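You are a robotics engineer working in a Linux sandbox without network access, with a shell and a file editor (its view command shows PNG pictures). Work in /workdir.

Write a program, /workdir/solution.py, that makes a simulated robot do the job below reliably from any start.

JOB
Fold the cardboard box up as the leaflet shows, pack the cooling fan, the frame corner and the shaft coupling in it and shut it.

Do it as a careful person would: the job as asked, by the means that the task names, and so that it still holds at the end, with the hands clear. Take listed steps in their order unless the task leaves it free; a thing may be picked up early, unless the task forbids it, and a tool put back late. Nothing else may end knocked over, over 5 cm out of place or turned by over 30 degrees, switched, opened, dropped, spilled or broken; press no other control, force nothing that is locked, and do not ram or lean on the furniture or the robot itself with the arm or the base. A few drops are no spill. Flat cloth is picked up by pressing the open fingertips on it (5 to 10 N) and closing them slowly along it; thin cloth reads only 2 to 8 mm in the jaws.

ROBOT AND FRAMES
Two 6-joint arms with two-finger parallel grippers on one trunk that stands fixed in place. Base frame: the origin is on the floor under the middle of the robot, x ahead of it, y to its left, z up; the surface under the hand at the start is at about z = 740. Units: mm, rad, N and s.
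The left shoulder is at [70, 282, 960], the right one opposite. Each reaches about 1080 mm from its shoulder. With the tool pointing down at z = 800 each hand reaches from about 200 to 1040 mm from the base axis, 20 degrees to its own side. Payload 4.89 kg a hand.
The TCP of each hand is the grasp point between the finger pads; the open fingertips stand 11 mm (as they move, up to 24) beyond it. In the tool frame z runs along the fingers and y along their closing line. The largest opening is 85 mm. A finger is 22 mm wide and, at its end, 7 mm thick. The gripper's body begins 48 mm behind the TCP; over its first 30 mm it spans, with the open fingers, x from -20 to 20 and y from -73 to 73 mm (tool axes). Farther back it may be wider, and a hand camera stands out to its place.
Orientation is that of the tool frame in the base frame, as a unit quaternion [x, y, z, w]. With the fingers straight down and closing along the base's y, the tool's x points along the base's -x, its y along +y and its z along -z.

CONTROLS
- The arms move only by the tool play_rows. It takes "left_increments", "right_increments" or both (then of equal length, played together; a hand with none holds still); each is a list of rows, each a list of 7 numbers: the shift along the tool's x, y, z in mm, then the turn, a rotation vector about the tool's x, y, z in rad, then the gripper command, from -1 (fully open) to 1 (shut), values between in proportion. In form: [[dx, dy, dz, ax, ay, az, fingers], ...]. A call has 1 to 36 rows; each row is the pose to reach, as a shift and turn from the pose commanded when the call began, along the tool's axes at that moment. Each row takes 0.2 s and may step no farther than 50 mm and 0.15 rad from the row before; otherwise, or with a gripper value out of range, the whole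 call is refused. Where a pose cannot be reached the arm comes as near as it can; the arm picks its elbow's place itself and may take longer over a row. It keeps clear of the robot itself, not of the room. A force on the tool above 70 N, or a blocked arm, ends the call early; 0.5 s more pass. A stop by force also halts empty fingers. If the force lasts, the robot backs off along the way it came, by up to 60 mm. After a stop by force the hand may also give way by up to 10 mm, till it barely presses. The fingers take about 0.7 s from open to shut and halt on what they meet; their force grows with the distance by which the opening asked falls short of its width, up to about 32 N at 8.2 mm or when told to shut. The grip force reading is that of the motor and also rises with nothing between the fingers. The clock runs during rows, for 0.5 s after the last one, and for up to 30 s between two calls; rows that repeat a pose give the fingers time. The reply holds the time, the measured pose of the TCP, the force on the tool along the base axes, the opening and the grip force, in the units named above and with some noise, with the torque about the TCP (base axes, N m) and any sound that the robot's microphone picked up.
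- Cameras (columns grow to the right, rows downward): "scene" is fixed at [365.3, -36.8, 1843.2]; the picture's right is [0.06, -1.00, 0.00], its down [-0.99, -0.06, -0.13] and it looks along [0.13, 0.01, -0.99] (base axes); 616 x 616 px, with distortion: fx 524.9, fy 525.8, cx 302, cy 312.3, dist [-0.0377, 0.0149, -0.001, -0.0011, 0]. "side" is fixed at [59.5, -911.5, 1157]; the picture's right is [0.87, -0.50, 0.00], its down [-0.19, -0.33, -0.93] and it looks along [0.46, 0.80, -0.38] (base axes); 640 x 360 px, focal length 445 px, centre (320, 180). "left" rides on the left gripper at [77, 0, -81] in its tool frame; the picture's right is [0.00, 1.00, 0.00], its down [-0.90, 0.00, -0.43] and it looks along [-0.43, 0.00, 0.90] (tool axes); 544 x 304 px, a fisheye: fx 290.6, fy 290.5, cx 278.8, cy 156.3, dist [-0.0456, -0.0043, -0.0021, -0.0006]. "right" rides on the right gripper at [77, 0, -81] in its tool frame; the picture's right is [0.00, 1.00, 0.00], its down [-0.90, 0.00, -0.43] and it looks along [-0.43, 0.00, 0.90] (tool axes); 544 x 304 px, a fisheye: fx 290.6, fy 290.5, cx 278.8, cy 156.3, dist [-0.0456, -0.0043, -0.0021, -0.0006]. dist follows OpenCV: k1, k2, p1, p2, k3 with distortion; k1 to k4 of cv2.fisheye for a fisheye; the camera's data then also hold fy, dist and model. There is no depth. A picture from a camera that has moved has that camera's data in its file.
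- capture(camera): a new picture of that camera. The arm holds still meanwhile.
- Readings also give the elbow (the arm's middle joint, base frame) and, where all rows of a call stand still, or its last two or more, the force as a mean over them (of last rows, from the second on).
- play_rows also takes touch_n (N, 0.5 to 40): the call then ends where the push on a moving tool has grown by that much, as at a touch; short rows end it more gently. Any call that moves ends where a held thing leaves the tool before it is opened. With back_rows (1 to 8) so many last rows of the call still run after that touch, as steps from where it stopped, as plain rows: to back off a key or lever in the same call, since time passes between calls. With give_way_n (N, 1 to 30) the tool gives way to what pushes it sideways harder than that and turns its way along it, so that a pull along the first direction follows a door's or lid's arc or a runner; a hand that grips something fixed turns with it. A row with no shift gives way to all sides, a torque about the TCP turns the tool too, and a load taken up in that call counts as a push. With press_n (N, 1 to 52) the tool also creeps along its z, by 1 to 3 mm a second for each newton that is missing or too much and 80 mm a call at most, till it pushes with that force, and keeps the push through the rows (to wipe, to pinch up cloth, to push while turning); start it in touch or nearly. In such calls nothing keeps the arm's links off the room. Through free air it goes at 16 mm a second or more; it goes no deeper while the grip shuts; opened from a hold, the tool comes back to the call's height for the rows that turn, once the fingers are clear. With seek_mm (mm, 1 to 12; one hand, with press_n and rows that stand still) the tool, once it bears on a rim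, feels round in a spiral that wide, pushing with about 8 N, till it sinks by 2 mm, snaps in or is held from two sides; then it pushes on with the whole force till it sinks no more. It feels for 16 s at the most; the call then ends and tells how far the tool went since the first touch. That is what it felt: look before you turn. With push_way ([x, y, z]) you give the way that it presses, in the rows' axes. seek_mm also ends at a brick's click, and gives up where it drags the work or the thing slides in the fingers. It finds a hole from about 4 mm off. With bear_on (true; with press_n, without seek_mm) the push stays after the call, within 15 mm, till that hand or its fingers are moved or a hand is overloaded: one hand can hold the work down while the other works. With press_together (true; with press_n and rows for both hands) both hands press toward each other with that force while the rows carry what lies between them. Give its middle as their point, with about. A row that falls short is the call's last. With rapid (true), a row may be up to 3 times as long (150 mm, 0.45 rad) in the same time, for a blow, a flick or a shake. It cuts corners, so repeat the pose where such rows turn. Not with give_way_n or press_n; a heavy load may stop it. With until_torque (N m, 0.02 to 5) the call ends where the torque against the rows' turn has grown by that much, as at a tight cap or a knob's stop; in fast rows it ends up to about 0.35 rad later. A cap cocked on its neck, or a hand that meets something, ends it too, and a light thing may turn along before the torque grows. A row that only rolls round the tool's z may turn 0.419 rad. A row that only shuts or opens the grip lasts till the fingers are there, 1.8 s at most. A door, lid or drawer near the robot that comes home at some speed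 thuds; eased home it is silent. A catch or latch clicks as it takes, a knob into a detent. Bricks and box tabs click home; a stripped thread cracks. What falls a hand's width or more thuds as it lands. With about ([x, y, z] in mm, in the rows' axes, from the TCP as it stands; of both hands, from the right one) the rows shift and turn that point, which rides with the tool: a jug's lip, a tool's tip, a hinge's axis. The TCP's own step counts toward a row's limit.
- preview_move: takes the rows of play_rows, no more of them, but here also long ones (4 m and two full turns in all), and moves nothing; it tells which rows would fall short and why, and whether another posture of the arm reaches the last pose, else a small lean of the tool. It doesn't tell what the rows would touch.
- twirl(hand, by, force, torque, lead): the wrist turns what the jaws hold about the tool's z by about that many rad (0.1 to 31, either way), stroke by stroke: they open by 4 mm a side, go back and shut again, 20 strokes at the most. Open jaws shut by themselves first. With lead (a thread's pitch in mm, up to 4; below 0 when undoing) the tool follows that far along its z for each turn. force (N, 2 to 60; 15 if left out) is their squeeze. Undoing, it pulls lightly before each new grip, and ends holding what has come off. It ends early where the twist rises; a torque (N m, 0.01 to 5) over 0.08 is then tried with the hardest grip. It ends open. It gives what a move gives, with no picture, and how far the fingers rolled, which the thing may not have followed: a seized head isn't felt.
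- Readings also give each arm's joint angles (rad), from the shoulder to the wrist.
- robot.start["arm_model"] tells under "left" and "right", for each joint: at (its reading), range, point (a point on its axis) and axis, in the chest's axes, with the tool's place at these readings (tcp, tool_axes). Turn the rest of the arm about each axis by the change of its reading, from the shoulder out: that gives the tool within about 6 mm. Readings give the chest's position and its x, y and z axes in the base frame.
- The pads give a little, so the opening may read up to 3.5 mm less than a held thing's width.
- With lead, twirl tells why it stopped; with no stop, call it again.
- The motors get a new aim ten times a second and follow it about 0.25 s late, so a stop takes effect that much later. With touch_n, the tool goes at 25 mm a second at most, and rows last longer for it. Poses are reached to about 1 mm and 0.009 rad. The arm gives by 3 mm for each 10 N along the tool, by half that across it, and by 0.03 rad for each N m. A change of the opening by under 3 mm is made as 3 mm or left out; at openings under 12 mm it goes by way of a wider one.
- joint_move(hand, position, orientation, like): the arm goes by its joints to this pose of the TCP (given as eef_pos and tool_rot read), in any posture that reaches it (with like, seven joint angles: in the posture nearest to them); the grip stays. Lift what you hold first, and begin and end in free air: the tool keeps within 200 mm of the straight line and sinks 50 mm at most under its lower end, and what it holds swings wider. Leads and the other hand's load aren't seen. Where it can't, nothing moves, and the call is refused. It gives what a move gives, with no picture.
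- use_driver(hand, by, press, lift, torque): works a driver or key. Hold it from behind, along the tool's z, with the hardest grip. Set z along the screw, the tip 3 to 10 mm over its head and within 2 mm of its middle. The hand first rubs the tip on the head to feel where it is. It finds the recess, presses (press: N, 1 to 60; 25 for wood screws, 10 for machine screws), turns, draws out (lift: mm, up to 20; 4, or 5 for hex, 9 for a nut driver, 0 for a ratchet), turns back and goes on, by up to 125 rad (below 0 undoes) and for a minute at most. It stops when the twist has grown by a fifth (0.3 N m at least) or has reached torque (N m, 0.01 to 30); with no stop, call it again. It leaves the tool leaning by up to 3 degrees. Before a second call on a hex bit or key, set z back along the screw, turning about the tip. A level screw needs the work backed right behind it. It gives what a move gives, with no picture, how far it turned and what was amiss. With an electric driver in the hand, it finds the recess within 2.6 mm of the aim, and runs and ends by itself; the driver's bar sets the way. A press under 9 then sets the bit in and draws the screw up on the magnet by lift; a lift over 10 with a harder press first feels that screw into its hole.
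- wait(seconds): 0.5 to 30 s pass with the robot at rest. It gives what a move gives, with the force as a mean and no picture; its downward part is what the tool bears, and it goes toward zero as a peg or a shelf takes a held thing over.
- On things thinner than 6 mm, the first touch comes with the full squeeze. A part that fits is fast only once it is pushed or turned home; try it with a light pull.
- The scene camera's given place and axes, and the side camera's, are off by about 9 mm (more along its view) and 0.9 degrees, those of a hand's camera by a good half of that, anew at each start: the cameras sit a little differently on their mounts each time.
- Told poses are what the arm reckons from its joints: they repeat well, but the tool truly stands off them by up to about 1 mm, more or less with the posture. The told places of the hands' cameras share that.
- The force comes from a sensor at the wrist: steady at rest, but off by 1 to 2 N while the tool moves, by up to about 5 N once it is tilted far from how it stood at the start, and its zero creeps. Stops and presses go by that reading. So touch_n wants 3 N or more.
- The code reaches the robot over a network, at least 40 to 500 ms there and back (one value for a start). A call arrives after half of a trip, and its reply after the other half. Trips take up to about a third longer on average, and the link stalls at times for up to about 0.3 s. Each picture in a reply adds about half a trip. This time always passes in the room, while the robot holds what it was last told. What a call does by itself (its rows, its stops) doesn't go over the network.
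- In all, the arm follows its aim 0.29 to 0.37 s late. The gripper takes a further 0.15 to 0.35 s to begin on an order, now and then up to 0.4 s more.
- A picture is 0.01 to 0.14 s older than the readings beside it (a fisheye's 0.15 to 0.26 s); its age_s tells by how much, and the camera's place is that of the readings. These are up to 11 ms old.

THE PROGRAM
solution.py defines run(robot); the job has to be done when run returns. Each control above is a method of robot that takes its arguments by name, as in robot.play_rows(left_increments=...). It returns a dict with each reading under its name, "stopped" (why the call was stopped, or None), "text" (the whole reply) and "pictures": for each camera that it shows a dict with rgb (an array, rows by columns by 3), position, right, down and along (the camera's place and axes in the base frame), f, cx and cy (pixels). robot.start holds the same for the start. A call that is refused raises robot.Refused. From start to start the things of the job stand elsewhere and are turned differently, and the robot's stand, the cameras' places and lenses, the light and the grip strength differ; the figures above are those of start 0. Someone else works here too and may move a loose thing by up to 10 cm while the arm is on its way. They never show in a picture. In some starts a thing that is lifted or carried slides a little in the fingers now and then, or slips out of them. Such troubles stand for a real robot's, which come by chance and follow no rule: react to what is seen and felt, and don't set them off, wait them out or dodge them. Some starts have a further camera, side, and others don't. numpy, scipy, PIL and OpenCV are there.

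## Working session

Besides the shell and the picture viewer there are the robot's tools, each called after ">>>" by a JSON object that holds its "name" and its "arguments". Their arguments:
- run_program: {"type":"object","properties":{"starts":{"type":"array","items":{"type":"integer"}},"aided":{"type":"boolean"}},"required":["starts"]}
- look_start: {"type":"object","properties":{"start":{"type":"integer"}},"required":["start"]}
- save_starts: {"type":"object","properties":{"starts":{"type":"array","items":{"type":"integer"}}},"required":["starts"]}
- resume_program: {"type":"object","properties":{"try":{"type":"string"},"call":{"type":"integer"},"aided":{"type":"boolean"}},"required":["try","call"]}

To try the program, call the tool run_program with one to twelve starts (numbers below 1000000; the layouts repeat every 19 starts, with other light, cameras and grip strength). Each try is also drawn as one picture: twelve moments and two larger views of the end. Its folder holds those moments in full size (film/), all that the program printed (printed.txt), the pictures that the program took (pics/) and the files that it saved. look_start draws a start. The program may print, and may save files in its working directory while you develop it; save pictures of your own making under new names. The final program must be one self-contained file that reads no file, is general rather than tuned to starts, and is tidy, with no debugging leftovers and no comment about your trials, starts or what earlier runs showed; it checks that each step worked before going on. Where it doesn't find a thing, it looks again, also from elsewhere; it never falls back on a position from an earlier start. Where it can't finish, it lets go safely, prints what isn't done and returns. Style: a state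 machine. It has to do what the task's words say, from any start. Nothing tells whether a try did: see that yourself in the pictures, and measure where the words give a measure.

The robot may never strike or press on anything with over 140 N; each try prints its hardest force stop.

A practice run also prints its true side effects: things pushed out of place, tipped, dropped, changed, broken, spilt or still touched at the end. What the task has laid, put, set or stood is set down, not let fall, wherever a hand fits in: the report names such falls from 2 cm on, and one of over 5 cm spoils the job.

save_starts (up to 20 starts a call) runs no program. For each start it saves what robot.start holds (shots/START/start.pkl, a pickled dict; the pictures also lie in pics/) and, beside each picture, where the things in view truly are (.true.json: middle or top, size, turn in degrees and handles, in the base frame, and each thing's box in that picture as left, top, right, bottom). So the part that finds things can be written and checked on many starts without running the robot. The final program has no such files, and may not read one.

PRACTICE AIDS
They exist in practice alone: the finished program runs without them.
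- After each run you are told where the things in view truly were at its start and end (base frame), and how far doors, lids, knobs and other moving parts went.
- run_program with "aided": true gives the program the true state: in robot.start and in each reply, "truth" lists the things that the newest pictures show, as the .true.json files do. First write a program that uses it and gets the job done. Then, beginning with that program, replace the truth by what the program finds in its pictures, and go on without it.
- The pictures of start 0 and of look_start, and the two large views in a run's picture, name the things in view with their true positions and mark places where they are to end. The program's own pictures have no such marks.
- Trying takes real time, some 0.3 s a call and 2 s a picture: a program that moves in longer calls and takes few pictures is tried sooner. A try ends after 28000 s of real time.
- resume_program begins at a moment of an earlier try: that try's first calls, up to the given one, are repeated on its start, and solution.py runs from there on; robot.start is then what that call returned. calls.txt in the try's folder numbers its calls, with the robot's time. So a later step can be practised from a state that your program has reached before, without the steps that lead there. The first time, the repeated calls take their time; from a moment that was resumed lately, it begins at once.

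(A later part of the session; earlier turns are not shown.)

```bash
            arms.move(hand, peg_pose(148, 82, 20, 60, 3), peg_pose(120, 85, 20, 60), peg_pose(92, 85, 20, 60),
                      peg_pose(68, 78, 20, 60), REST, peg_pose(58, 72, 20, 60), peg_pose(52, 64, 20, 60), REST,
                      peg_pose(50, 58, 14, 34, 4), REST, peg_pose(52, 40, 5, 33, 3), peg_pose(52, 18, 0, 32, 4), REST)
            arms.move(hand, To((0, 66, 6), DOWN, 34, 3), To((0, 71, 7), width=0), To((0, 78, 13), rows=7), REST)
            arms.check_grip(hand, 7, 14, "doubled front wall")
            arms.move(hand, To((0, 78, 6), rows=4), REST, To((0, EAR_Y, 8), width=30, rows=3), REST, To((0, EAR_Y, 100)))
            self.shape.update(task.result)
        for x in (0, 53, -53):
            arms.travel({hand: [To((x, 77, 95), DOWN, 0), To((x, 77, 72))]})
            if not 55 < arms.feel(hand, To((x, 77, 50))).tip[2] < 68:
                raise Trouble("the front wall's rim is not felt")
            arms.press(hand, 10)
            arms.press(hand, 33, [To(rows=8)])
            arms.move(hand, To((x, 77, 90), rows=3))
            if arms.clicks >= 2:
                self.look()
                return self.next_state()
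        raise Trouble("the tabs have not clicked home")

    def raise_back_wall(self):
        """With the front wall held, raises lid and back wall by the far wing."""
        arms = self.arms
        task = self.prepare()
        start = self.shape.get("back", 0)
        self.grip_wall("left", FRONT_GRIP._replace(tip=np.array(FRONT_GRIP.tip)), 10)
        arms.travel({"right": [To((88, -260, 110 + 2 * start), lean(-YY, 20) @ CROSS["left"], 40), wing_pose(start, 40, 50)]})
        arms.lower("right", wing_pose(start, 40))
        arms.grip("right", 1.2, 7, "wing")
        arms.move("right", *[wing_pose(a) for a in np.linspace(start, 92, 16)[1:]], To(rows=20))
        arms.move("right", *[wing_pose(a) for a in np.linspace(92, 42, 8)[1:]], REST, To(width=40), REST,
                  wing_pose(42, 40, 45), To((90, -190, 230), lean(-YY, 10) @ CROSS["left"]))
        arms.move("left", To(width=40), REST, To((-60, EAR_Y, 110)))
        self.shape.update(task.result)
        self.look(back=(0, 90), lid=(0, 30))
        if self.shape["back"] < 25:
            raise Trouble("the back wall has not come up")
        return self.next_state()

    # -- Packing --------------------------------------------------------------------------------

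    def sight(self, view, part, centre, reach):
        hidden = cv2.dilate(view.box_mask(self.shape, self.pose), disc(3))
        return PartFinder(view, hidden, centre, reach).find(part)

    def note_hints(self, views, centre, reach):
        """Remembers where the parts are best seen; each is looked for again before it is taken."""
        for part in PARTS:
            best = max((self.sight(view, part, centre, reach) for view in views), key=lambda s: s.score)
            if best.score > 0.22 and part not in self.packed:
                self.hints[part] = best.at

    def view_table(self, at, height):
        """A picture of a spot of the table (base frame) by the left hand's camera."""
        arms = self.arms
        arms.frame = np.zeros(3)
        tip = arms.now("left").tip
        spot = (max(at[0] - 0.3 * height, 340), at[1])
        arms.travel({"left": [To((*tip[:2], max(tip[2], 110))), To((*spot, height), DOWN, 85)]})
        arms.frame = self.pose
        return self.capture("left")

    def find_part(self, part):
        for attempt in range(6):
            if attempt in (2, 4) or part not in self.hints:
                self.hints.pop(part, None)
                views = [self.view_table(placed(self.pose, (0, 160 + 50 * attempt)), 270), self.capture("scene")]
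                self.note_hints(views, placed(self.pose, (30, 200)), 360)
            if part in self.hints:
                hint = self.hints[part]
                seen = self.sight(self.view_table(hint, 155 + 70 * (attempt % 2)), part, hint, 170)
                if seen.score > 0.3:
                    self.hints[part] = seen.at
                    if np.linalg.norm(seen.at - hint) > 30 or attempt % 2:
                        seen = self.sight(self.view_table(seen.at, 155), part, seen.at, 45)
                    if seen.score > 0.42:
                        self.hints[part] = seen.at
                        return seen
        raise Trouble(f"the {part.name} is not found")

    def grip_turn(self, part, seen):
        """The roll at which the open fingers stand farthest from the other things."""
        others = [at for other, at in self.hints.items() if other is not part and other not in self.packed]
        rolls = np.arange(-60, 61, 15) if part is COUPLING else wrap(seen.turn + np.array([0, 90]), 180)

        def worth(roll):
            fingers = placed((*seen.at, roll), [(0, 45), (0, -45)])
            gaps = [np.linalg.norm(fingers - at, axis=1).min() for at in others]
            return min([70, *gaps]) - 0.15 * abs(roll)

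        return max(rolls, key=worth)

    def pick(self, part):
        arms, hand = self.arms, "left"
        seen = self.find_part(part)
        arms.frame = np.r_[seen.at, self.grip_turn(part, seen)]
        try:
            opening = part.size + 26
            arms.travel({hand: [To((0, 0, 110), DOWN, opening), To((0, 0, 56))]})
            arms.lower(hand, To((0, 0, 16)))
            ground = arms.feel(hand, To((0, 0, -7))).tip[2]
            arms.move(hand, To((0, 0, ground + 3)), To(width=part.size + 8), REST)
            arms.move(hand, To(tip=(0, 0, ground + 2.5 + finger_length(0) - finger_length(part.size)), width=0)._replace(
                tip=(0, 0, ground + 2.5 - finger_length(0) + finger_length(part.size))), REST, REST)
            arms.check_grip(hand, part.size - 6 if part is not CORNER else 22, max(part.size + 4, 33), part.name)
            self.carried = part
            arms.move(hand, To((0, 0, 30), rows=3), To((0, 0, self.CARRY_HEIGHT)), carrying=True)
            arms.check_grip(hand, 17, 46, part.name)
        finally:
            arms.frame = self.pose

    def set_down(self, at):
        """Lowers the carried part at a spot of the box frame till it stands, and lets go."""
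        arms, hand = self.arms, "left"
        arms.move(hand, To((*at, 16)), touch_n=5, carrying=True) or arms.feel(hand, To((*at, -12)), carrying=True)
        tip = arms.now(hand).tip
        if tip[2] > 20:
            arms.move(hand, To((*at, self.CARRY_HEIGHT)), carrying=True)
            raise Trouble(f"something is in the way of the {self.carried.name}")
        opening = arms.width(hand) + 14
        rise = finger_length(0) - finger_length(opening)
        arms.move(hand, To(tip + ZZ * (0.5 + rise), width=opening), REST, REST)
        self.carried = None
        arms.move(hand, To((*at, 50), rows=3), To((*at, 110)))

    def put_down(self):
        """Sets a part that is still in the hand back where it was taken from."""
        part, arms = self.carried, self.arms
        if part and arms.width("left") > 12:
            arms.frame = np.r_[self.hints[part], 0]
            try:
                tip = arms.now("left").tip
                arms.travel({"left": [To((*tip[:2], self.CARRY_HEIGHT)), To((0, 0, self.CARRY_HEIGHT))]})
                self.set_down((0, 0))
            finally:
                arms.frame = self.pose
        self.carried = None

    def pack_part(self):
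        arms, hand = self.arms, "left"
        part = next(part for part in PARTS if part not in self.packed)
        self.pick(part)
        for _ in range(3):
            arms.move(hand, To((*part.slot, self.CARRY_HEIGHT), DOWN), REST, carrying=True, step=25)
            self.look()
            if np.linalg.norm(arms.now(hand).tip[:2] - part.slot) < 4:
                break
        arms.check_grip(hand, 17, 46, part.name)
        self.set_down(part.slot)
        self.view_table(self.pose, 170)
        self.packed.append(part)
        return self.state if len(self.packed) < len(PARTS) else self.next_state()

    # -- Shutting -------------------------------------------------------------------------------

    def shut_lid(self):
        """The right hand brings the lid over while the left one first backs the box and then
        steers the flap in behind the front wall."""
        arms = self.arms
        task = self.prepare()
        back, lid = self.shape["back"] - 3, self.shape.get("lid", 0)
        arms.travel({"left": [front_pose(110, 110), front_pose(95, 70)],
                     "right": [To((0, -335, 240), lean(-YY, 30) @ DOWN, 0), To((0, -345, 160), lean(-YY, 60) @ DOWN),
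                               To((0, -305, 90), lean(-YY, 75) @ DOWN)]})
        arms.play({"left": [front_pose(90, 48, 2), front_pose(83.5, 48, 2)],
                   "right": [push_pose(back, lid, 25, 100), push_pose(back, lid, 12), REST]})
        arms.move("right", *[push_pose(back + k * (90 - back), max(lid, 15 * k)) for k in (0.15, 0.4, 0.7, 1)],
                  push_pose(90, max(lid, 28)), push_pose(90, max(lid, 40)), REST,
                  cup_pose(42, rows=4), REST, cup_pose(50), cup_pose(58), REST)
        arms.move("left", front_pose(115, 55), front_pose(125, 110), flap_pose(58, 55, 15), REST)
        for stretch in ([(58, 55), (59, 65), (60, 75)], [(61, 85), (62, 95), (63, 105)],
                        [(66, 111), (69, 112)], [(73, 111), (77, 109)]):
            arms.play({"left": [flap_pose(a, f, rows=2) for a, f in stretch] + [REST],
                       "right": [cup_pose(a, rows=2) for a, _ in stretch] + [REST]})
        arms.move("left", front_pose(90, 75), REST)
        arms.move("right", cup_pose(84, rows=2), cup_pose(91, rows=2), REST, cup_pose(91, 15, 3), REST)
        self.shape.update(task.result)
        self.look(lid=(40, 95), flap=(40, 90))
        if self.shape["lid"] + self.shape["back"] < 172:
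            raise Trouble("the lid is not shut")
        return self.next_state()


def run(robot):
    Job(robot).run()
E
```

```text
(no output)
```

```bash
cd /workdir && ls && wc -l src/*.py && cat src/p1.py
```

```text
dev
geo.py
lay.py
lib0.py
mk.sh
mont.py
ortho.py
pics
pr.sh
runs
shots
solution.py
src
start0
tmp
truth.py
  125 src/p1.py
  330 src/p2.py
  333 src/p3.py
  596 src/p4.py
 1384 total
"""Folds a mailer box from its flat blank, packs three parts in it and shuts it.

Box frame: origin on the table under the middle of the box's floor, Y towards the front wall,
X towards the far side wall, z up.  Lengths are in mm, angles in degrees.
"""
import re
from collections import Counter, namedtuple
from enum import Enum, auto

import cv2
import numpy as np
from scipy.optimize import least_squares
from scipy.spatial.transform import Rotation

TABLE_Z = 740.0
HANDS = ("left", "right")
XX, YY, ZZ = np.eye(3)
SIDE = {"left": 1, "right": -1}


class Trouble(Exception):
    """A step did not work as it should."""


# ---------------------------------------------------------------------------------------------
# Geometry

def unit(v):
    return np.asarray(v, float) / np.linalg.norm(v)


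def cs(deg):
    return np.cos(np.radians(deg)), np.sin(np.radians(deg))


def turn(axis, deg):
    return Rotation.from_rotvec(unit(axis) * np.radians(deg)).as_matrix()


def wrap(deg, period=360):
    return (deg + period / 2) % period - period / 2


def placed(pose, points):
    """Points of the box frame in the base frame, for a box at pose = (x, y, turn)."""
    c, s = cs(pose[2])
    p = np.asarray(points, float)
    out = p.copy()
    out[..., 0] = pose[0] + c * p[..., 0] - s * p[..., 1]
    out[..., 1] = pose[1] + s * p[..., 0] + c * p[..., 1]
    if p.shape[-1] == 3:
        out[..., 2] += TABLE_Z
    return out


def rect(x0, x1, y0, y1):
    return np.array([(x0, y0), (x1, y0), (x1, y1), (x0, y1)], float)


def outline_points(polygon, spacing):
    """Evenly spread points on a polygon's edges, and the edges' directions there."""
    points, ways = [], []
    for a, b in zip(polygon, np.roll(polygon, -1, 0)):
        n = max(1, int(round(np.linalg.norm(b - a) / spacing)))
        points += [a + (b - a) * (k + 0.5) / n for k in range(n)]
        ways += [unit(b - a)] * n
    return np.array(points), np.array(ways)


CARD = 3.0
FLOOR_X, FLOOR_Y = 96.5, 81.5
WALL = 55.2
EAR_Y = 78.2
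LID_X, LID = 92.0, 153.1
FLAP_Y = FLOOR_Y + WALL + LID


def make_panels():
    """name: (parent, outward way, the crease's distance along it, outline in the flat blank)."""
    panels = {
        "floor": (None, YY, 0, rect(-FLOOR_X, FLOOR_X, -FLOOR_Y, FLOOR_Y)),
        "front": ("floor", YY, FLOOR_Y, rect(-95.5, 95.5, FLOOR_Y, 136.5)),
        "rim": ("front", YY, 136.5, rect(-93.3, 93.3, 136.5, 143.4)),
        "inner": ("rim", YY, 143.4, [(-93.3, 143.4), (93.3, 143.4), (91, 196.2), (71, 196.2),
                                     (68, 198.7), (38, 198.7), (35, 196.2), (-35, 196.2),
                                     (-38, 198.7), (-68, 198.7), (-71, 196.2), (-91, 196.2)]),
        "back": ("floor", -YY, FLOOR_Y, rect(-95.5, 95.5, -FLOOR_Y - WALL, -FLOOR_Y)),
        "lid": ("back", -YY, FLOOR_Y + WALL, rect(-LID_X, LID_X, -FLAP_Y, -FLOOR_Y - WALL)),
        "flap": ("lid", -YY, FLAP_Y, [(-87, -FLAP_Y), (87, -FLAP_Y), (75.5, -336), (-75.5, -336)]),
    }
    ear = np.array([(98, EAR_Y), (149.8, EAR_Y), (149.8, 118), (139.5, 138), (98, 138)])
    wing = np.array([(LID_X, -142), (108, -149.4), (121.5, -163.6), (138.8, -193), (138.8, -264.5),
                     (LID_X, -282.5)])
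    for name, sx in (("far", 1), ("near", -1)):
        side = name + " side"
        panels[side] = ("floor", sx * XX, FLOOR_X, rect(FLOOR_X, 151.5, -EAR_Y, EAR_Y) * (sx, 1))
        panels[name + " front ear"] = (side, YY, EAR_Y, ear * (sx, 1))
        panels[name + " back ear"] = (side, -YY, EAR_Y, ear * (sx, -1))
        panels[name + " wing"] = ("lid", sx * XX, LID_X, wing * (sx, 1))
    return {k: (*v[:3], np.c_[v[3], np.full(len(v[3]), CARD / 2)]) for k, v in panels.items()}


PANELS = make_panels()
EDGES = {name: outline_points(panel[3], 7) for name, panel in PANELS.items()}


def panel_frames(shape):
    """Turn and shift of each panel in the box frame; shape gives the creases' angles."""
    frames = {None: (np.eye(3), np.zeros(3))}
    for name, (parent, way, distance, _) in PANELS.items():
        R, t = frames[parent]
        if shape.get(name):
            hinge = way * distance + ZZ * CARD / 2
            fold = turn(np.cross(way, ZZ), shape[name])
            R, t = R @ fold, t + R @ (hinge - fold @ hinge)
        frames[name] = R, t
    return frames


def panel_outlines(shape):
    """Points round each panel, in the box frame."""
    frames = panel_frames(shape)
    return [EDGES[name][0] @ frames[name][0].T + frames[name][1] for name in PANELS]
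```

```bash
cd /workdir && cat src/p2.py
```

```text
# ---------------------------------------------------------------------------------------------
# Seeing

def sample(image, uv):
    uv = np.asarray(uv, np.float32)
    grid = uv if uv.ndim == 3 else uv[None]
    out = cv2.remap(image, grid[..., 0], grid[..., 1], cv2.INTER_LINEAR)
    return out if uv.ndim == 3 else out[0]


def fill(mask, polygon, value=1):
    cv2.fillPoly(mask, [np.round(np.asarray(polygon) * 16).astype(np.int32)], value, shift=4)


def disc(radius):
    return cv2.getStructuringElement(cv2.MORPH_ELLIPSE, (2 * radius + 1,) * 2)


class Camera:
    """What is learnt of a camera: the error of its mount (mm, mrad) and the colour of white in it."""

    def __init__(self, name):
        self.name, self.fix, self.tint = name, np.zeros(6), None
        self.spread = [9, 9, 14, 12, 12, 12] if name == "scene" else [4, 4, 5, 7, 7, 7]


class View:
    """A picture, scaled so that the card is white, with the place it was taken from."""

    def __init__(self, camera, picture):
        self.camera, self.data = camera, picture
        self.position = np.array(picture["position"], float)
        self.axes = np.array([picture[k] for k in ("right", "down", "along")], float)
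        rgb = np.asarray(picture["rgb"], np.float32)
        least = cv2.blur(rgb, (5, 5)).min(2)
        white = np.median(rgb[least >= np.percentile(least, 97)], 0)
        self.white = white if camera.tint is None else camera.tint * (white / camera.tint).max()
        self.rgb = (rgb / self.white).astype(np.float32)
        self.card = 2 * self.rgb.min(2) - self.rgb.max(2)
        self.lit = (self.rgb.max(2) > 0.3).astype(np.float32)
        self.whiteness = np.clip((self.card - 0.35) * 5, -1, 1) * self.lit

    def colours(self):
        """Brightness, and how much bluer and greener than red each pixel is (log ratios)."""
        r, g, b = cv2.split(cv2.GaussianBlur(self.rgb, (0, 0), 1) + 0.02)
        return np.maximum(np.maximum(r, g), b), np.log(b / r), np.log(g / r)

    def project(self, points, fix=None):
        fix = self.camera.fix if fix is None else fix
        d = (np.asarray(points, float) - self.position) @ self.axes.T - fix[:3]
        x, y, z = np.moveaxis(d @ Rotation.from_rotvec(fix[3:] / 1000).as_matrix(), -1, 0)
        data = self.data
        k = data.get("dist", np.zeros(5))
        if data.get("model") == "fisheye":
            r = np.maximum(np.hypot(x, y), 1e-9)
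            t = np.minimum(np.arctan2(r, z), 1.45)
            scale = t * (1 + t**2 * (k[0] + t**2 * (k[1] + t**2 * (k[2] + t**2 * k[3])))) / r
            a, b = x * scale, y * scale
        else:
            z = np.maximum(z, np.hypot(x, y) / 1.3)
            a, b = x / z, y / z
            r2 = a * a + b * b
            g = 1 + r2 * (k[0] + r2 * (k[1] + r2 * k[4]))
            a, b = (a * g + 2 * k[2] * a * b + k[3] * (r2 + 2 * a * a),
                    b * g + k[2] * (r2 + 2 * b * b) + 2 * k[3] * a * b)
        return np.stack([data["cx"] + data["f"] * a, data["cy"] + data.get("fy", data["f"]) * b], -1)

    def from_above(self, image, centre, reach, cell, height=0):
        """The image laid on a level plane: rows run along the base's y, columns along its x."""
        steps = np.arange(-reach, reach + cell / 2, cell)
        x, y = np.meshgrid(centre[0] + steps, centre[1] + steps)
        return sample(image, self.project(np.stack([x, y, 0 * x + TABLE_Z + height], -1)))

    def cast(self, points):
        """Where points of the base frame seem to lie on the table."""
        ray = points - self.position
        return (self.position + ray * (TABLE_Z - self.position[2]) / ray[:, 2:])[:, :2]

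    def box_mask(self, shape, pose):
        mask = np.zeros(self.card.shape, np.uint8)
        for outline in panel_outlines(shape):
            fill(mask, self.project(placed(pose, outline)))
        return mask


def search_box(views, shape, guess, reach, sweep):
    """Coarse pose of the box near a guess, by matching its silhouette with what is card-white."""
    cell, half = 4, 90
    plans = [view.from_above(view.whiteness, guess, reach + half * cell, cell, CARD) for view in views]
    outlines = panel_outlines(shape)
    best = (-np.inf, guess)
    for angle in guess[2] + np.arange(-sweep, sweep + 1, 3):
        scores = 0
        for view, plan in zip(views, plans):
            inside = np.zeros((2 * half + 1,) * 2, np.uint8)
            for outline in outlines:
                seen = view.cast(placed((guess[0], guess[1], angle), outline))
                fill(inside, (seen - guess[:2]) / cell + half)
            ring = cv2.dilate(inside, disc(5)) - inside
            template = inside / max(inside.sum(), 1) - ring / max(ring.sum(), 1)
            scores = scores + cv2.matchTemplate(plan, template.astype(np.float32), cv2.TM_CCORR)
        _, score, _, at = cv2.minMaxLoc(scores)
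        if score > best[0]:
            best = (score, np.r_[guess[:2] + np.array(at) * cell - reach, wrap(angle)])
    return best[1]


def scan_crease(views, shape, pose, name, angles):
    """The angle of one crease at which the box's silhouette best covers what is card-white."""
    scores = [sum((view.whiteness * view.box_mask({**shape, name: angle}, pose)).sum() for view in views)
              for angle in angles]
    return angles[int(np.argmax(scores))]


class EdgeMatch:
    """Points of the box's silhouette in a view, each with the card's edge found near it."""

    def __init__(self, view, shape, pose, span):
        self.view = view
        frames = panel_frames(shape)
        mask = np.zeros(view.card.shape, np.uint8)
        names, flat, at, normals = [], [], [], []
        for name, (points, ways) in EDGES.items():
            R, t = frames[name]

            def seen(p):
                return view.project(placed(pose, p @ R.T + t))

            middle, upper, lower = (seen(points + ZZ * dz) for dz in (0, CARD / 2, -CARD / 2))
            fill(mask, upper)
            fill(mask, lower)
            along = seen(points + ways) - middle
            normal = along[:, ::-1] * (1, -1) / np.linalg.norm(along, axis=1, keepdims=True).clip(1e-6)
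            normal *= np.sign(cv2.contourArea(middle.astype(np.float32), oriented=True))
            face = np.where(((upper - lower) * normal).sum(1) > 0, 1, -1)[:, None]
            names += [name] * len(points)
            flat.append(points + face * ZZ * CARD / 2)
            at.append(np.where(face > 0, upper, lower))
            normals.append(normal)
        flat, at, normals = np.vstack(flat), np.vstack(at), np.vstack(normals)

        def along_normal(image, steps):
            return sample(image, at[:, None] + np.asarray(steps)[:, None] * normals[:, None])

        keep = along_normal(mask, [2.5, 4, 6]).max(1) == 0
        keep &= along_normal(mask, [-2.5, -4]).min(1) == 1
        keep &= along_normal(view.lit, [-4, -2, 2, 4]).min(1) > 0.9
        steps = np.arange(-span - 2, span + 2.1, 0.5)
        profile = along_normal(view.card, steps)
        fall = sum(profile[:, k:k - 8 or None] * w
                   for k, w in enumerate([0.2, 0.3, 0.3, 0.2, 0, -0.2, -0.3, -0.3, -0.2]))
        steps = steps[4:-4]
        rows = np.arange(len(at))
        i = np.argmax((fall * (1 - 0.3 * (steps / span) ** 2))[:, 1:-1], 1) + 1
        before, peak, after = (fall[rows, i + k] for k in (-1, 0, 1))
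        offset = steps[i] + np.clip(0.25 * (after - before) / (2 * peak - before - after).clip(1e-6), -0.5, 0.5)
        self.expected = keep.sum()
        keep &= peak > 0.15
        self.names, self.flat, self.normals = np.array(names)[keep], flat[keep], normals[keep]
        self.found = (at + offset[:, None] * normals)[keep]

    def errors(self, frames, pose, fix=None):
        points = self.flat.copy()
        for name in set(self.names):
            rows = self.names == name
            points[rows] = points[rows] @ frames[name][0].T + frames[name][1]
        return ((self.view.project(placed(pose, points), fix) - self.found) * self.normals).sum(1)


class BoxFit:
    """Pose and crease angles that best explain the box's edges in some views.

    The mounts of the cameras in `calibrate` are corrected along with them.  `quality` is the
    share of the silhouette that lies on edges of card."""

    def __init__(self, views, shape, pose, calibrate=(), spans=(12, 6, 3)):
        bent = [name for name in shape if shape[name]]
        usual = np.r_[[shape[name] for name in bent], np.zeros(6 * len(calibrate))]
        spread = np.concatenate([[2.0] * len(bent)] + [camera.spread for camera in calibrate])
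        values = np.concatenate([pose, usual[:len(bent)]] + [camera.fix for camera in calibrate])

        def unpack(v):
            return v[:3], dict(zip(bent, v[3:])), dict(zip(calibrate, v[3 + len(bent):].reshape(-1, 6)))

        def errors(v, scale):
            at, angles, fixes = unpack(v)
            frames = panel_frames(angles)
            e = np.concatenate([m.errors(frames, at, fixes.get(m.view.camera)) for m in matches])
            soft = np.sign(e) * scale * np.sqrt(np.log1p((e / scale) ** 2))
            return np.r_[soft, (v[3:] - usual) / spread, (v[:3] - pose) / 50]

        self.pose, self.shape = np.array(pose, float), dict(shape)
        for span in spans:
            matches = [EdgeMatch(view, self.shape, self.pose, span) for view in views]
            values = least_squares(errors, values, args=(span / 3,), max_nfev=8, ftol=1e-3).x
            self.pose, self.shape, fixes = unpack(values)
            for camera, fix in fixes.items():
                camera.fix = fix
        frames = panel_frames(self.shape)
        matched = sum((abs(m.errors(frames, self.pose)) < 1.5).sum() for m in matches)
        self.quality = matched / max(sum(m.expected for m in matches), 50)


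Part = namedtuple("Part", "name size height slot")
FAN = Part("cooling fan", 40, 20, (50, -4))
CORNER = Part("frame corner", 42, 28, (-2, -4))
COUPLING = Part("shaft coupling", 25, 30, (-52, -4))
PARTS = (FAN, CORNER, COUPLING)
Sighting = namedtuple("Sighting", "score at turn")


def ramp(values, zero, one):
    return np.clip((values - zero) / (one - zero), 0, 1).astype(np.float32)


class PartFinder:
    """Scores each spot of the table round a centre for how much it looks like one of the parts."""

    CELL, HALF, STAND = 1.5, 24, 7

    def __init__(self, view, hidden, centre, reach):
        self.view, self.centre = view, np.asarray(centre[:2], float)
        self.reach = self.CELL * round(reach / self.CELL)
        self.shown = (1 - hidden).astype(np.float32)
        if view.camera.name in HANDS:
            rows, columns = np.indices(hidden.shape)
            self.shown *= (rows < 205) | ((abs(columns - view.data["cx"]) < 75) & (rows < 285))
        value, blue, green = view.colours()
        wood = min(np.percentile(blue, 35), -0.3)
        self.light = np.clip(np.log(value / np.median(value)), -1.1, 0.4).astype(np.float32)
        self.grey = ramp(blue, 0.72 * wood, 0.5 * wood) * ramp(blue, 0.11, 0.05) * ramp(green, 0.25, 0.15)
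        self.red = ramp(green - blue / 2, -0.08, -0.2)
        self.x, self.y = np.meshgrid(*[np.arange(-self.HALF, self.HALF + 1) * self.CELL] * 2)
        self.radius = np.hypot(self.x, self.y)

    def plan(self, feature, *heights):
        """A feature from above, as far as it shows at all of these heights."""
        reach = self.reach + self.HALF * self.CELL
        return np.min([self.view.from_above(feature * self.shown, self.centre, reach, self.CELL, self.STAND + z)
                       for z in heights], 0)

    @staticmethod
    def mean(plan, region):
        return cv2.matchTemplate(plan, (region / region.sum()).astype(np.float32), cv2.TM_CCORR)

    def squares(self):
        for angle in range(-45, 45, 3):
            c, s = cs(angle)
            yield angle, abs(c * self.x + s * self.y), abs(c * self.y - s * self.x)

    def fan(self):
        """A pale hub among black blades, in a dark square frame with four bright screws."""
        light = self.plan(self.light, FAN.height)
        hub = self.mean(light, self.radius < 7) - self.mean(light, abs(self.radius - 14) < 4)
        spots = cv2.morphologyEx(light, cv2.MORPH_TOPHAT, disc(3))
        for angle, a, b in self.squares():
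            yield angle, 0.6 * hub + 0.5 * self.mean(spots, np.hypot(a - 16.3, b - 16.3) < 2)

    def corner(self):
        """A pale grey square."""
        around = (self.plan(self.grey, 3, 14) + self.plan(self.grey, 3, 14, CORNER.height)) / 2
        body = around * (1 - self.plan(ramp(self.light, -0.6, -0.9), 20))
        for angle, a, b in self.squares():
            edge = np.maximum(a, b) - CORNER.size / 2
            inside = ramp(edge, self.CELL / 2, -self.CELL / 2)
            yield angle, self.mean(body, inside) - self.mean(around, (1 - inside) * (edge < 6))

    def coupling(self):
        """A grey disc with a dark bore, over a red ring."""
        light, grey = self.plan(self.light, COUPLING.height), self.plan(self.grey, COUPLING.height)
        red = self.plan(self.red, COUPLING.height / 2)
        bore = self.mean(light, abs(self.radius - 8.5) < 2.5) - self.mean(light, self.radius < 3.3)
        top = self.mean(grey, self.radius < 12.5) - self.mean(grey, abs(self.radius - 15.5) < 2.5)
        ringed = 0.45 + 0.55 * ramp(self.mean(red, self.radius < 18), 0, 0.05)
        band = ramp(self.mean(red, np.exp(-(self.radius / 9) ** 2)), 0, 0.4)
        yield 0, ringed * (0.5 * bore.clip(0, 1) + 0.4 * top.clip(0, 1)) + 0.3 * band

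    def find(self, part):
        best = Sighting(-np.inf, self.centre, 0)
        for angle, scores in {FAN: self.fan, CORNER: self.corner, COUPLING: self.coupling}[part]():
            _, score, _, at = cv2.minMaxLoc(scores)
            if score > best.score:
                best = Sighting(score, self.centre + np.array(at) * self.CELL - self.reach, angle)
        return best


class Site:
    """A map of the table: where it has been seen to be bare."""

    CELL, CORNER, SIZE = 4.0, np.array([0.0, -1000.0]), (500, 300)

    def __init__(self):
        rows, columns = np.indices(self.SIZE)
        self.points = np.stack([columns, rows], -1) * self.CELL + self.CORNER
        self.bare = np.zeros(self.SIZE, np.uint8)
        self.under_box = np.zeros(self.SIZE, np.uint8)

    def add(self, view):
        value, blue, green = view.colours()
        wood = (blue < -0.2) & (blue > -0.95) & (green < -0.04) & (green > -0.36) & (value > 0.42)
        mat = (green > 0.25) & (blue < green + 0.03) & (value > 0.2)
        seen = sample((wood | mat).astype(np.float32),
                      view.project(np.dstack([self.points, np.full(self.SIZE, TABLE_Z)])))
        near = np.linalg.norm(self.points - view.position[:2], axis=2) < 1.7 * (view.position[2] - TABLE_Z)
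        self.bare |= cv2.morphologyEx(((seen > 0.5) & near).astype(np.uint8), cv2.MORPH_OPEN, disc(1))

    def add_blank(self, pose):
        for outline in panel_outlines({}):
            fill(self.under_box, (placed(pose, outline)[:, :2] - self.CORNER) / self.CELL)

    def depth(self, mask):
        """Distance from a region's border, positive inside."""
        inner, outer = (cv2.distanceTransform(m.astype(np.uint8), cv2.DIST_L2, 5) for m in (mask, ~mask))
        return (inner - outer - np.where(mask, 0.5, -0.5)).astype(np.float32) * self.CELL

    def update(self):
        free = cv2.morphologyEx(self.bare | self.under_box, cv2.MORPH_CLOSE, disc(2))
        labels = cv2.connectedComponents(free)[1]
        free = labels == np.bincount(labels[self.under_box > 0]).argmax()
        table = np.zeros(self.SIZE, np.uint8)
        cv2.fillConvexPoly(table, cv2.convexHull(cv2.findNonZero(self.bare * free)), 1)
        before_edge = (np.cumsum(cv2.erode(table, disc(2)), 1) == 0) & table.any(1, keepdims=True)
        self.room, self.footing = self.depth(free | before_edge), self.depth(table > 0)

    def least(self, field, poses, points):
        """For each pose of the box, the least of a field over points of the box frame."""
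        at = placed(np.asarray(poses, float).T[:, :, None], np.broadcast_to(points, (len(poses), *points.shape)))
        return sample(field, (at - self.CORNER) / self.CELL).min(1)
```

```bash
cd /workdir && cat src/p3.py
```

```text
# ---------------------------------------------------------------------------------------------
# Moving the arms

# A waypoint in the box frame: the middle between the fingertips, the tool's axes, the opening and
# the least number of rows to get there.  What is left out stays as it is.
To = namedtuple("To", "tip axes width rows", defaults=(None, None, None, 1))
REST = To(rows=3)
DOWN = np.diag([-1.0, 1.0, -1.0])
CROSS = {"left": turn(ZZ, -90) @ DOWN, "right": turn(ZZ, 90) @ DOWN}


def lean(way, deg):
    """The turn that tilts a tool so that its body moves towards a level way."""
    return turn(np.cross(ZZ, way), deg)


def slowly(waypoint, rows):
    return waypoint._replace(rows=rows)


def finger_length(width):
    """How far the fingertips stand beyond the TCP: they swing on links as they close."""
    link, spread = 57.4, 36.8
    return 11 + np.sqrt(link**2 - (spread - (85 - width) / 2) ** 2) - np.sqrt(link**2 - spread**2)


class Arms:
    """Plays fingertip paths that are given in a frame lying on the table."""

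    def __init__(self, robot):
        self.robot, self.reading = robot, robot.start
        self.frame = np.zeros(3)
        self.clicks = 0
        self.aims = {hand: (*self.measured(hand), float(np.clip(self.width(hand), 0, 85))) for hand in HANDS}
        chest, model = robot.start["chest position"], robot.start["arm_model"]
        self.bases = {hand: np.add(chest, model[hand]["point"][0])[:2] for hand in HANDS}

    def measured(self, hand):
        return (np.array(self.reading[hand + "_eef_pos"], float),
                Rotation.from_quat(self.reading[hand + "_tool_rot"]).as_matrix())

    def sync(self, hand):
        self.aims[hand] = (*self.measured(hand), self.aims[hand][2])

    def in_frame(self, position, axes, width):
        back = turn(ZZ, -self.frame[2])
        tip = position + axes[:, 2] * finger_length(width) - (*self.frame[:2], TABLE_Z)
        return To(back @ tip, back @ axes, width)

    def now(self, hand):
        return self.in_frame(*self.measured(hand), self.aims[hand][2])

    def width(self, hand):
        return self.reading[hand + "_width"]

    def force(self, hand):
        return turn(ZZ, -self.frame[2]) @ self.reading[hand + "_contact_force"]

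    def poses(self, hand, path, step, angle_step=0.13):
        """The TCP's poses in the base frame, row by row."""
        rows = []
        tip, axes, width, _ = self.in_frame(*self.aims[hand])
        for to in path:
            shift = np.zeros(3) if to.tip is None else np.subtract(to.tip, tip)
            swing = np.zeros(3) if to.axes is None else Rotation.from_matrix(axes.T @ to.axes).as_rotvec()
            opening = width if to.width is None else to.width
            n = int(max(to.rows, np.ceil(np.linalg.norm(shift) / step), np.ceil(np.linalg.norm(swing) / angle_step)))
            for k in np.arange(1, n + 1) / n:
                R = turn(ZZ, self.frame[2]) @ axes @ Rotation.from_rotvec(swing * k).as_matrix()
                reach = finger_length(width + (opening - width) * k)
                rows.append((placed(self.frame, tip + shift * k) - R[:, 2] * reach, R, opening))
            tip, axes, width = tip + shift, axes @ Rotation.from_rotvec(swing).as_matrix(), opening
        return rows

    def padded(self, paths, *steps):
        poses = {hand: self.poses(hand, path, *steps) for hand, path in paths.items()}
        n = max(map(len, poses.values()))
        return {hand: rows + rows[-1:] * (n - len(rows)) for hand, rows in poses.items()}, n

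    def increments(self, poses, rows=slice(None)):
        arguments = {}
        for hand in poses:
            start, axes, _ = self.aims[hand]
            arguments[hand + "_increments"] = [
                np.r_[axes.T @ (p - start), Rotation.from_matrix(axes.T @ R).as_rotvec(), 1 - w / 42.5].tolist()
                for p, R, w in poses[hand][rows]]
        return arguments

    def play(self, paths, step=33, exact=True, carrying=False, **options):
        """Plays {hand: path}.  Tells whether a touch ended it; any other stop is trouble."""
        poses, n = self.padded(paths, step)
        done = 0
        while done < n:
            self.reading = self.robot.play_rows(**self.increments(poses, slice(done, done + 36)), **options)
            text, stopped = self.reading["text"], self.reading["stopped"]
            self.clicks += sum(line.count("click") for line in text.splitlines() if line.startswith("heard"))
            row = re.search(r"stopped in row (\d+)", text)
            played = int(row[1]) if row else min(36, n - done)
            short = max(map(float, re.findall(r"short by ([\d.]+) mm", text)), default=None)
            for hand in poses:
                self.aims[hand] = poses[hand][done + played - 1]
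                if stopped or short is not None or "press_n" in options:
                    self.sync(hand)
            if exact and short is not None and short > 3:
                raise Trouble("a pose is out of reach")
            if stopped and "as much as was asked" in text:
                return True
            if stopped and (carrying or "held thing left" not in text):
                raise Trouble(stopped)
            done += max(played - 1, 1) if stopped else played
            if short is not None and done < n:
                raise Trouble("the way is out of reach")
        return False

    def move(self, hand, *path, **options):
        return self.play({hand: path}, **options)

    def travel(self, paths):
        """A quick move through free air, which ends at rest."""
        for hand in paths:
            self.sync(hand)
        self.play({hand: [*path, To(rows=2)] for hand, path in paths.items()}, step=42, exact=False)
        for hand in paths:
            self.sync(hand)

    def lower(self, hand, *path, **options):
        """A move that has to meet nothing."""
        if self.move(hand, *path, touch_n=5, **options):
            raise Trouble(f"something is in the way of the {hand} hand")

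    def feel(self, hand, to, **options):
        """Goes on gently till the hand touches; gives the pose there."""
        if not self.move(hand, to, touch_n=3.5, step=2, **options):
            raise Trouble(f"the {hand} hand felt nothing")
        return self.now(hand)

    def press(self, hand, force, path=(To(rows=6),), way=-ZZ, **options):
        self.sync(hand)
        push_way = (self.now(hand).axes.T @ way).tolist()
        self.move(hand, *path, press_n=force, push_way=push_way, **options)

    def grip(self, hand, low, high, what):
        self.move(hand, To(width=0), REST, To(rows=2))
        self.check_grip(hand, low, high, what)

    def check_grip(self, hand, low, high, what):
        if not low <= self.width(hand) <= high:
            raise Trouble(f"the {what} is not in the {hand} hand")

    def can_reach(self, frame, paths):
        """Asks the robot whether it could play these paths on a box lying at another place."""
        here, self.frame = self.frame, np.asarray(frame, float)
        arguments = self.increments(self.padded(paths, np.inf, np.inf)[0])
        self.frame = here
        try:
            return "fall short" not in self.robot.preview_move(**arguments)["text"]
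        except self.robot.Refused:
            return False


# ---------------------------------------------------------------------------------------------
# How each crease is worked

class Hold(namedtuple("Hold", "hand y tilt force")):
    """Shut fingertips pinning the card to the table, leaning away from the other hand."""

    def at(self, height):
        return To((0, self.y, height), lean(YY * SIDE[self.hand], self.tilt) @ DOWN, 0)


class Fold:
    """A flat panel that one finger's pad first lifts by its edge, and then bends past its aim."""

    WIDTH = 30

    def __init__(self, name, hand, axes, offset, lift, radius, bend, dwell, rest):
        _, self.way, self.crease, outline = PANELS[name]
        self.length = (outline @ self.way).max() - self.crease
        self.name, self.hand, self.axes, self.offset = name, hand, axes, offset
        self.lift, self.radius, self.bend, self.dwell, self.rest = lift, radius, bend, dwell, rest

    def pad(self, out, up, tilt=0, rows=1):
        """The outer finger's tip so far out from the crease and up from the table."""
        R = lean(self.way, tilt)
        tip = self.way * (self.crease + out) + self.offset + ZZ * up - R @ self.way * self.WIDTH / 2
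        return To(tip, R @ self.axes, self.WIDTH, rows)

    def pad_of(self, pose):
        across = pose.axes[:, 1]
        tip = pose.tip + across * np.sign(across @ self.way) * self.WIDTH / 2
        return tip @ self.way - self.crease, tip[2]

    def pushing(self, angle):
        """The pad behind the panel as that stands at an angle."""
        (c, s), length = cs(angle), self.length
        if angle > 90:
            return self.pad(self.radius * c + 1.5 * s, 1.5 + self.radius * s - 1.5 * c)
        inward = np.interp(angle, [30, 60, 90], [3, 6, 0])
        under = np.interp(angle, [30, 60, 90], [7, 11, length - self.radius])
        return self.pad((length - inward) * c + 1.5 * s, 1.5 + length * s - under,
                        np.interp(angle, [30, 90], [20, 0]))

    def key_poses(self):
        return [self.pad(self.length + 8, 100, 8), self.pad(self.length + 9, 2, 20),
                self.pushing(40), self.pushing(90), self.pushing(self.bend)]

    def probe(self):
        return (self.way * (self.crease + self.length + 10) + self.offset)[:2]


def ear_pose(sx, sy, angle, width=0, height=41):
    """Fingers astride the ear at the corner (sx, sy), as that stands at an angle."""
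    c, s = cs(angle)
    return To((sx * (FLOOR_X - 45 * s), sy * (EAR_Y + 45 * c), height), turn(ZZ, sx * sy * (angle - 90)) @ DOWN, width)


def ear_key_poses(sy):
    return [ear_pose(1, sy, -22, 45), ear_pose(1, sy, 70), ear_pose(1, sy, 158), ear_pose(1, sy, 90),
            ear_pose(-1, sy, 90), ear_pose(-1, sy, -22, 45), ear_pose(-1, sy, 70), ear_pose(-1, sy, 158)]


def peg_pose(y, z, tilt, width, rows=1):
    """Open fingers over the front wall, given by the tip of the inner one."""
    R = lean(YY, tilt)
    return To(np.array([0, y, z]) + R @ YY * width / 2, R @ DOWN, width, rows)


def on_lid(back, lid, along, inward):
    """(Y, z) of a point that is so far along the lid and off its inner face."""
    (cb, sb), (c, s) = cs(back), cs(back + lid)
    return (-FLOOR_Y - WALL * cb - along * c + inward * s, 1.5 + WALL * sb + along * s + inward * c)


def wing_pose(back, width=0, off=0):
    """The right hand on the far wing, by which it raises lid and back wall as one."""
    y, z = on_lid(back, 0, 85 + 0.7 * off, 18 + off)
    return To((89.5, y, z), turn(XX, -back) @ lean(-YY, 47) @ CROSS["left"], width)


def push_pose(back, lid, gap=0, along=60):
    """Shut fingertips of the right hand behind the lid."""
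    tilt = np.interp(back + lid, [37, 65, 105, 180], [75, 60, 50, 25])
    y, z = on_lid(back, lid, along, -1.5 - gap - 7 * abs(cs(tilt + back + lid - 90)[0]))
    return To((0, y, z), lean(-YY, tilt) @ DOWN, 0)


def cup_pose(lid, gap=0, rows=1):
    """The right hand with one fingertip behind the back wall and the other on the lid."""
    upper, lower = np.array(on_lid(90, lid, 55, -1.5 - gap)), np.array([-83.0 - gap, 38])
    dy, dz = upper - lower
    return To((0, *(upper + lower) / 2), lean(-YY, np.degrees(np.arctan2(dz, dy))) @ DOWN, np.hypot(dy, dz), rows)


def front_pose(y, z, rows=1):
    """The left hand's open fingers, side by side, with their inner edges at (Y, z)."""
    c, s = cs(28)
    return To((0, y + 11 * c, z - 11 * s), lean(YY, 28) @ CROSS["left"], 60, rows)


def flap_pose(lid, flap, gap=0, rows=1):
    """The left hand's fingers behind the lid's flap."""
    (c, s), out, off = cs(flap), np.interp(lid, [63, 77], [28, 22]), 1.5 + gap
    return front_pose(*on_lid(90, lid, LID + out * c + off * s, out * s - off * c), rows)


FAR_SIDE = Fold("far side", "right", CROSS["right"], -20 * YY, 32, 44, 165, 10, (78, 100))
NEAR_SIDE = Fold("near side", "left", CROSS["left"], 20 * YY, 32, 44, 165, 10, (78, 100))
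INNER_WALL = Fold("inner", "left", DOWN, 0 * XX, 42, 44, 90, 0, None)
FAR_WING = Fold("far wing", "right", CROSS["right"], -232 * YY, 36, 38, 176, 10, (88, 112))
NEAR_WING = Fold("near wing", "right", CROSS["right"], -232 * YY, 36, 38, 176, 10, (88, 112))
FLAP = Fold("flap", "right", DOWN, 35 * XX, 35, 37, 105, 2, (40, 80))
FRONT_GRIP = To((-48, EAR_Y, 35), lean(-XX, 12) @ DOWN, 40)


class State(Enum):
    SURVEY = auto()
    FAR_SIDE = auto()
    NEAR_SIDE = auto()
    BACK_EARS = auto()
    FRONT_EARS = auto()
    FRONT_WALL = auto()
    INNER_WALL = auto()
    FAR_WING = auto()
    NEAR_WING = auto()
    FLAP = auto()
    BACK_WALL = auto()
    PACK = auto()
    SHUT = auto()
    DONE = auto()


# What a step needs of the box's place (bare zones, table under probes, poses within reach), how
# the box is held meanwhile, and the creases' angles after it.
Task = namedtuple("Task", "hold zones probes poses result")


def fold_task(fold, hold, zone, result):
    return Task(hold, [zone], [fold.probe()], {fold.hand: fold.key_poses()}, result)


ON_LID = Hold("left", -170, 42, 45)
FRONT_TASK = Task(Hold("right", -45, 35, 40), [rect(-35, 35, 130, 250)], [INNER_WALL.probe()],
                  {"left": [INNER_WALL.pad(64, 2, 20), peg_pose(120, 85, 20, 60), peg_pose(52, 18, 0, 32)]},
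                  {"front": 47, "rim": 27, "inner": 6})
LID_ZONES = [rect(-100, 138, -300, -140), rect(-75, 75, -420, -300), rect(-60, 60, 80, 125)]
SHUT_POSES = {"left": [front_pose(83.5, 48)] * 3 + [front_pose(125, 110), flap_pose(58, 55, 15), flap_pose(77, 109)],
              "right": [To((0, -340, 160), lean(-YY, 60) @ DOWN, 0), push_pose(37, 0, 25, 100),
                        push_pose(90, 15), cup_pose(42), cup_pose(58), cup_pose(77)]}
TASKS = {
    State.FAR_SIDE: fold_task(FAR_SIDE, Hold("left", 50, 35, 45), rect(140, 210, -75, 35),
                              {"far side": 85, "far front ear": -33, "far back ear": -33}),
    State.NEAR_SIDE: fold_task(NEAR_SIDE, Hold("right", -50, 35, 45), rect(-205, -140, -10, 50),
                               {"near side": 85, "near front ear": -33, "near back ear": -33}),
    State.BACK_EARS: Task(Hold("left", 50, 35, 20), [rect(-145, 145, -150, -60)], [],
                          {"right": ear_key_poses(-1)}, {"far back ear": 86, "near back ear": 86}),
    State.FRONT_EARS: Task(Hold("right", -45, 35, 20), [rect(-145, 145, 60, 150)], [],
                           {"left": ear_key_poses(1)}, {"far front ear": 86, "near front ear": 86}),
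    State.FRONT_WALL: FRONT_TASK,
    State.INNER_WALL: FRONT_TASK._replace(result={"front": 90, "rim": 90, "inner": 90, "far side": 89, "near side": 89,
                                                  "far front ear": 90, "near front ear": 90}),
    State.FAR_WING: fold_task(FAR_WING, ON_LID, rect(130, 198, -285, -180), {"far wing": 97}),
    State.NEAR_WING: fold_task(NEAR_WING, ON_LID, rect(-195, -130, -260, -205), {"near wing": 97}),
    State.FLAP: fold_task(FLAP, ON_LID, rect(10, 60, -390, -330), {"flap": 55}),
    State.BACK_WALL: Task(None, LID_ZONES, [], {"left": [FRONT_GRIP], "right": [
        wing_pose(0, 40, 50), wing_pose(0), wing_pose(45), wing_pose(92)]}, {"back": 40}),
    State.SHUT: Task(None, LID_ZONES, [], SHUT_POSES, {"back": 88, "lid": 91, "flap": 89}),
}


def key_poses(task):
    return {**task.poses, **({task.hold.hand: [task.hold.at(110), task.hold.at(5)]} if task.hold else {})}
```

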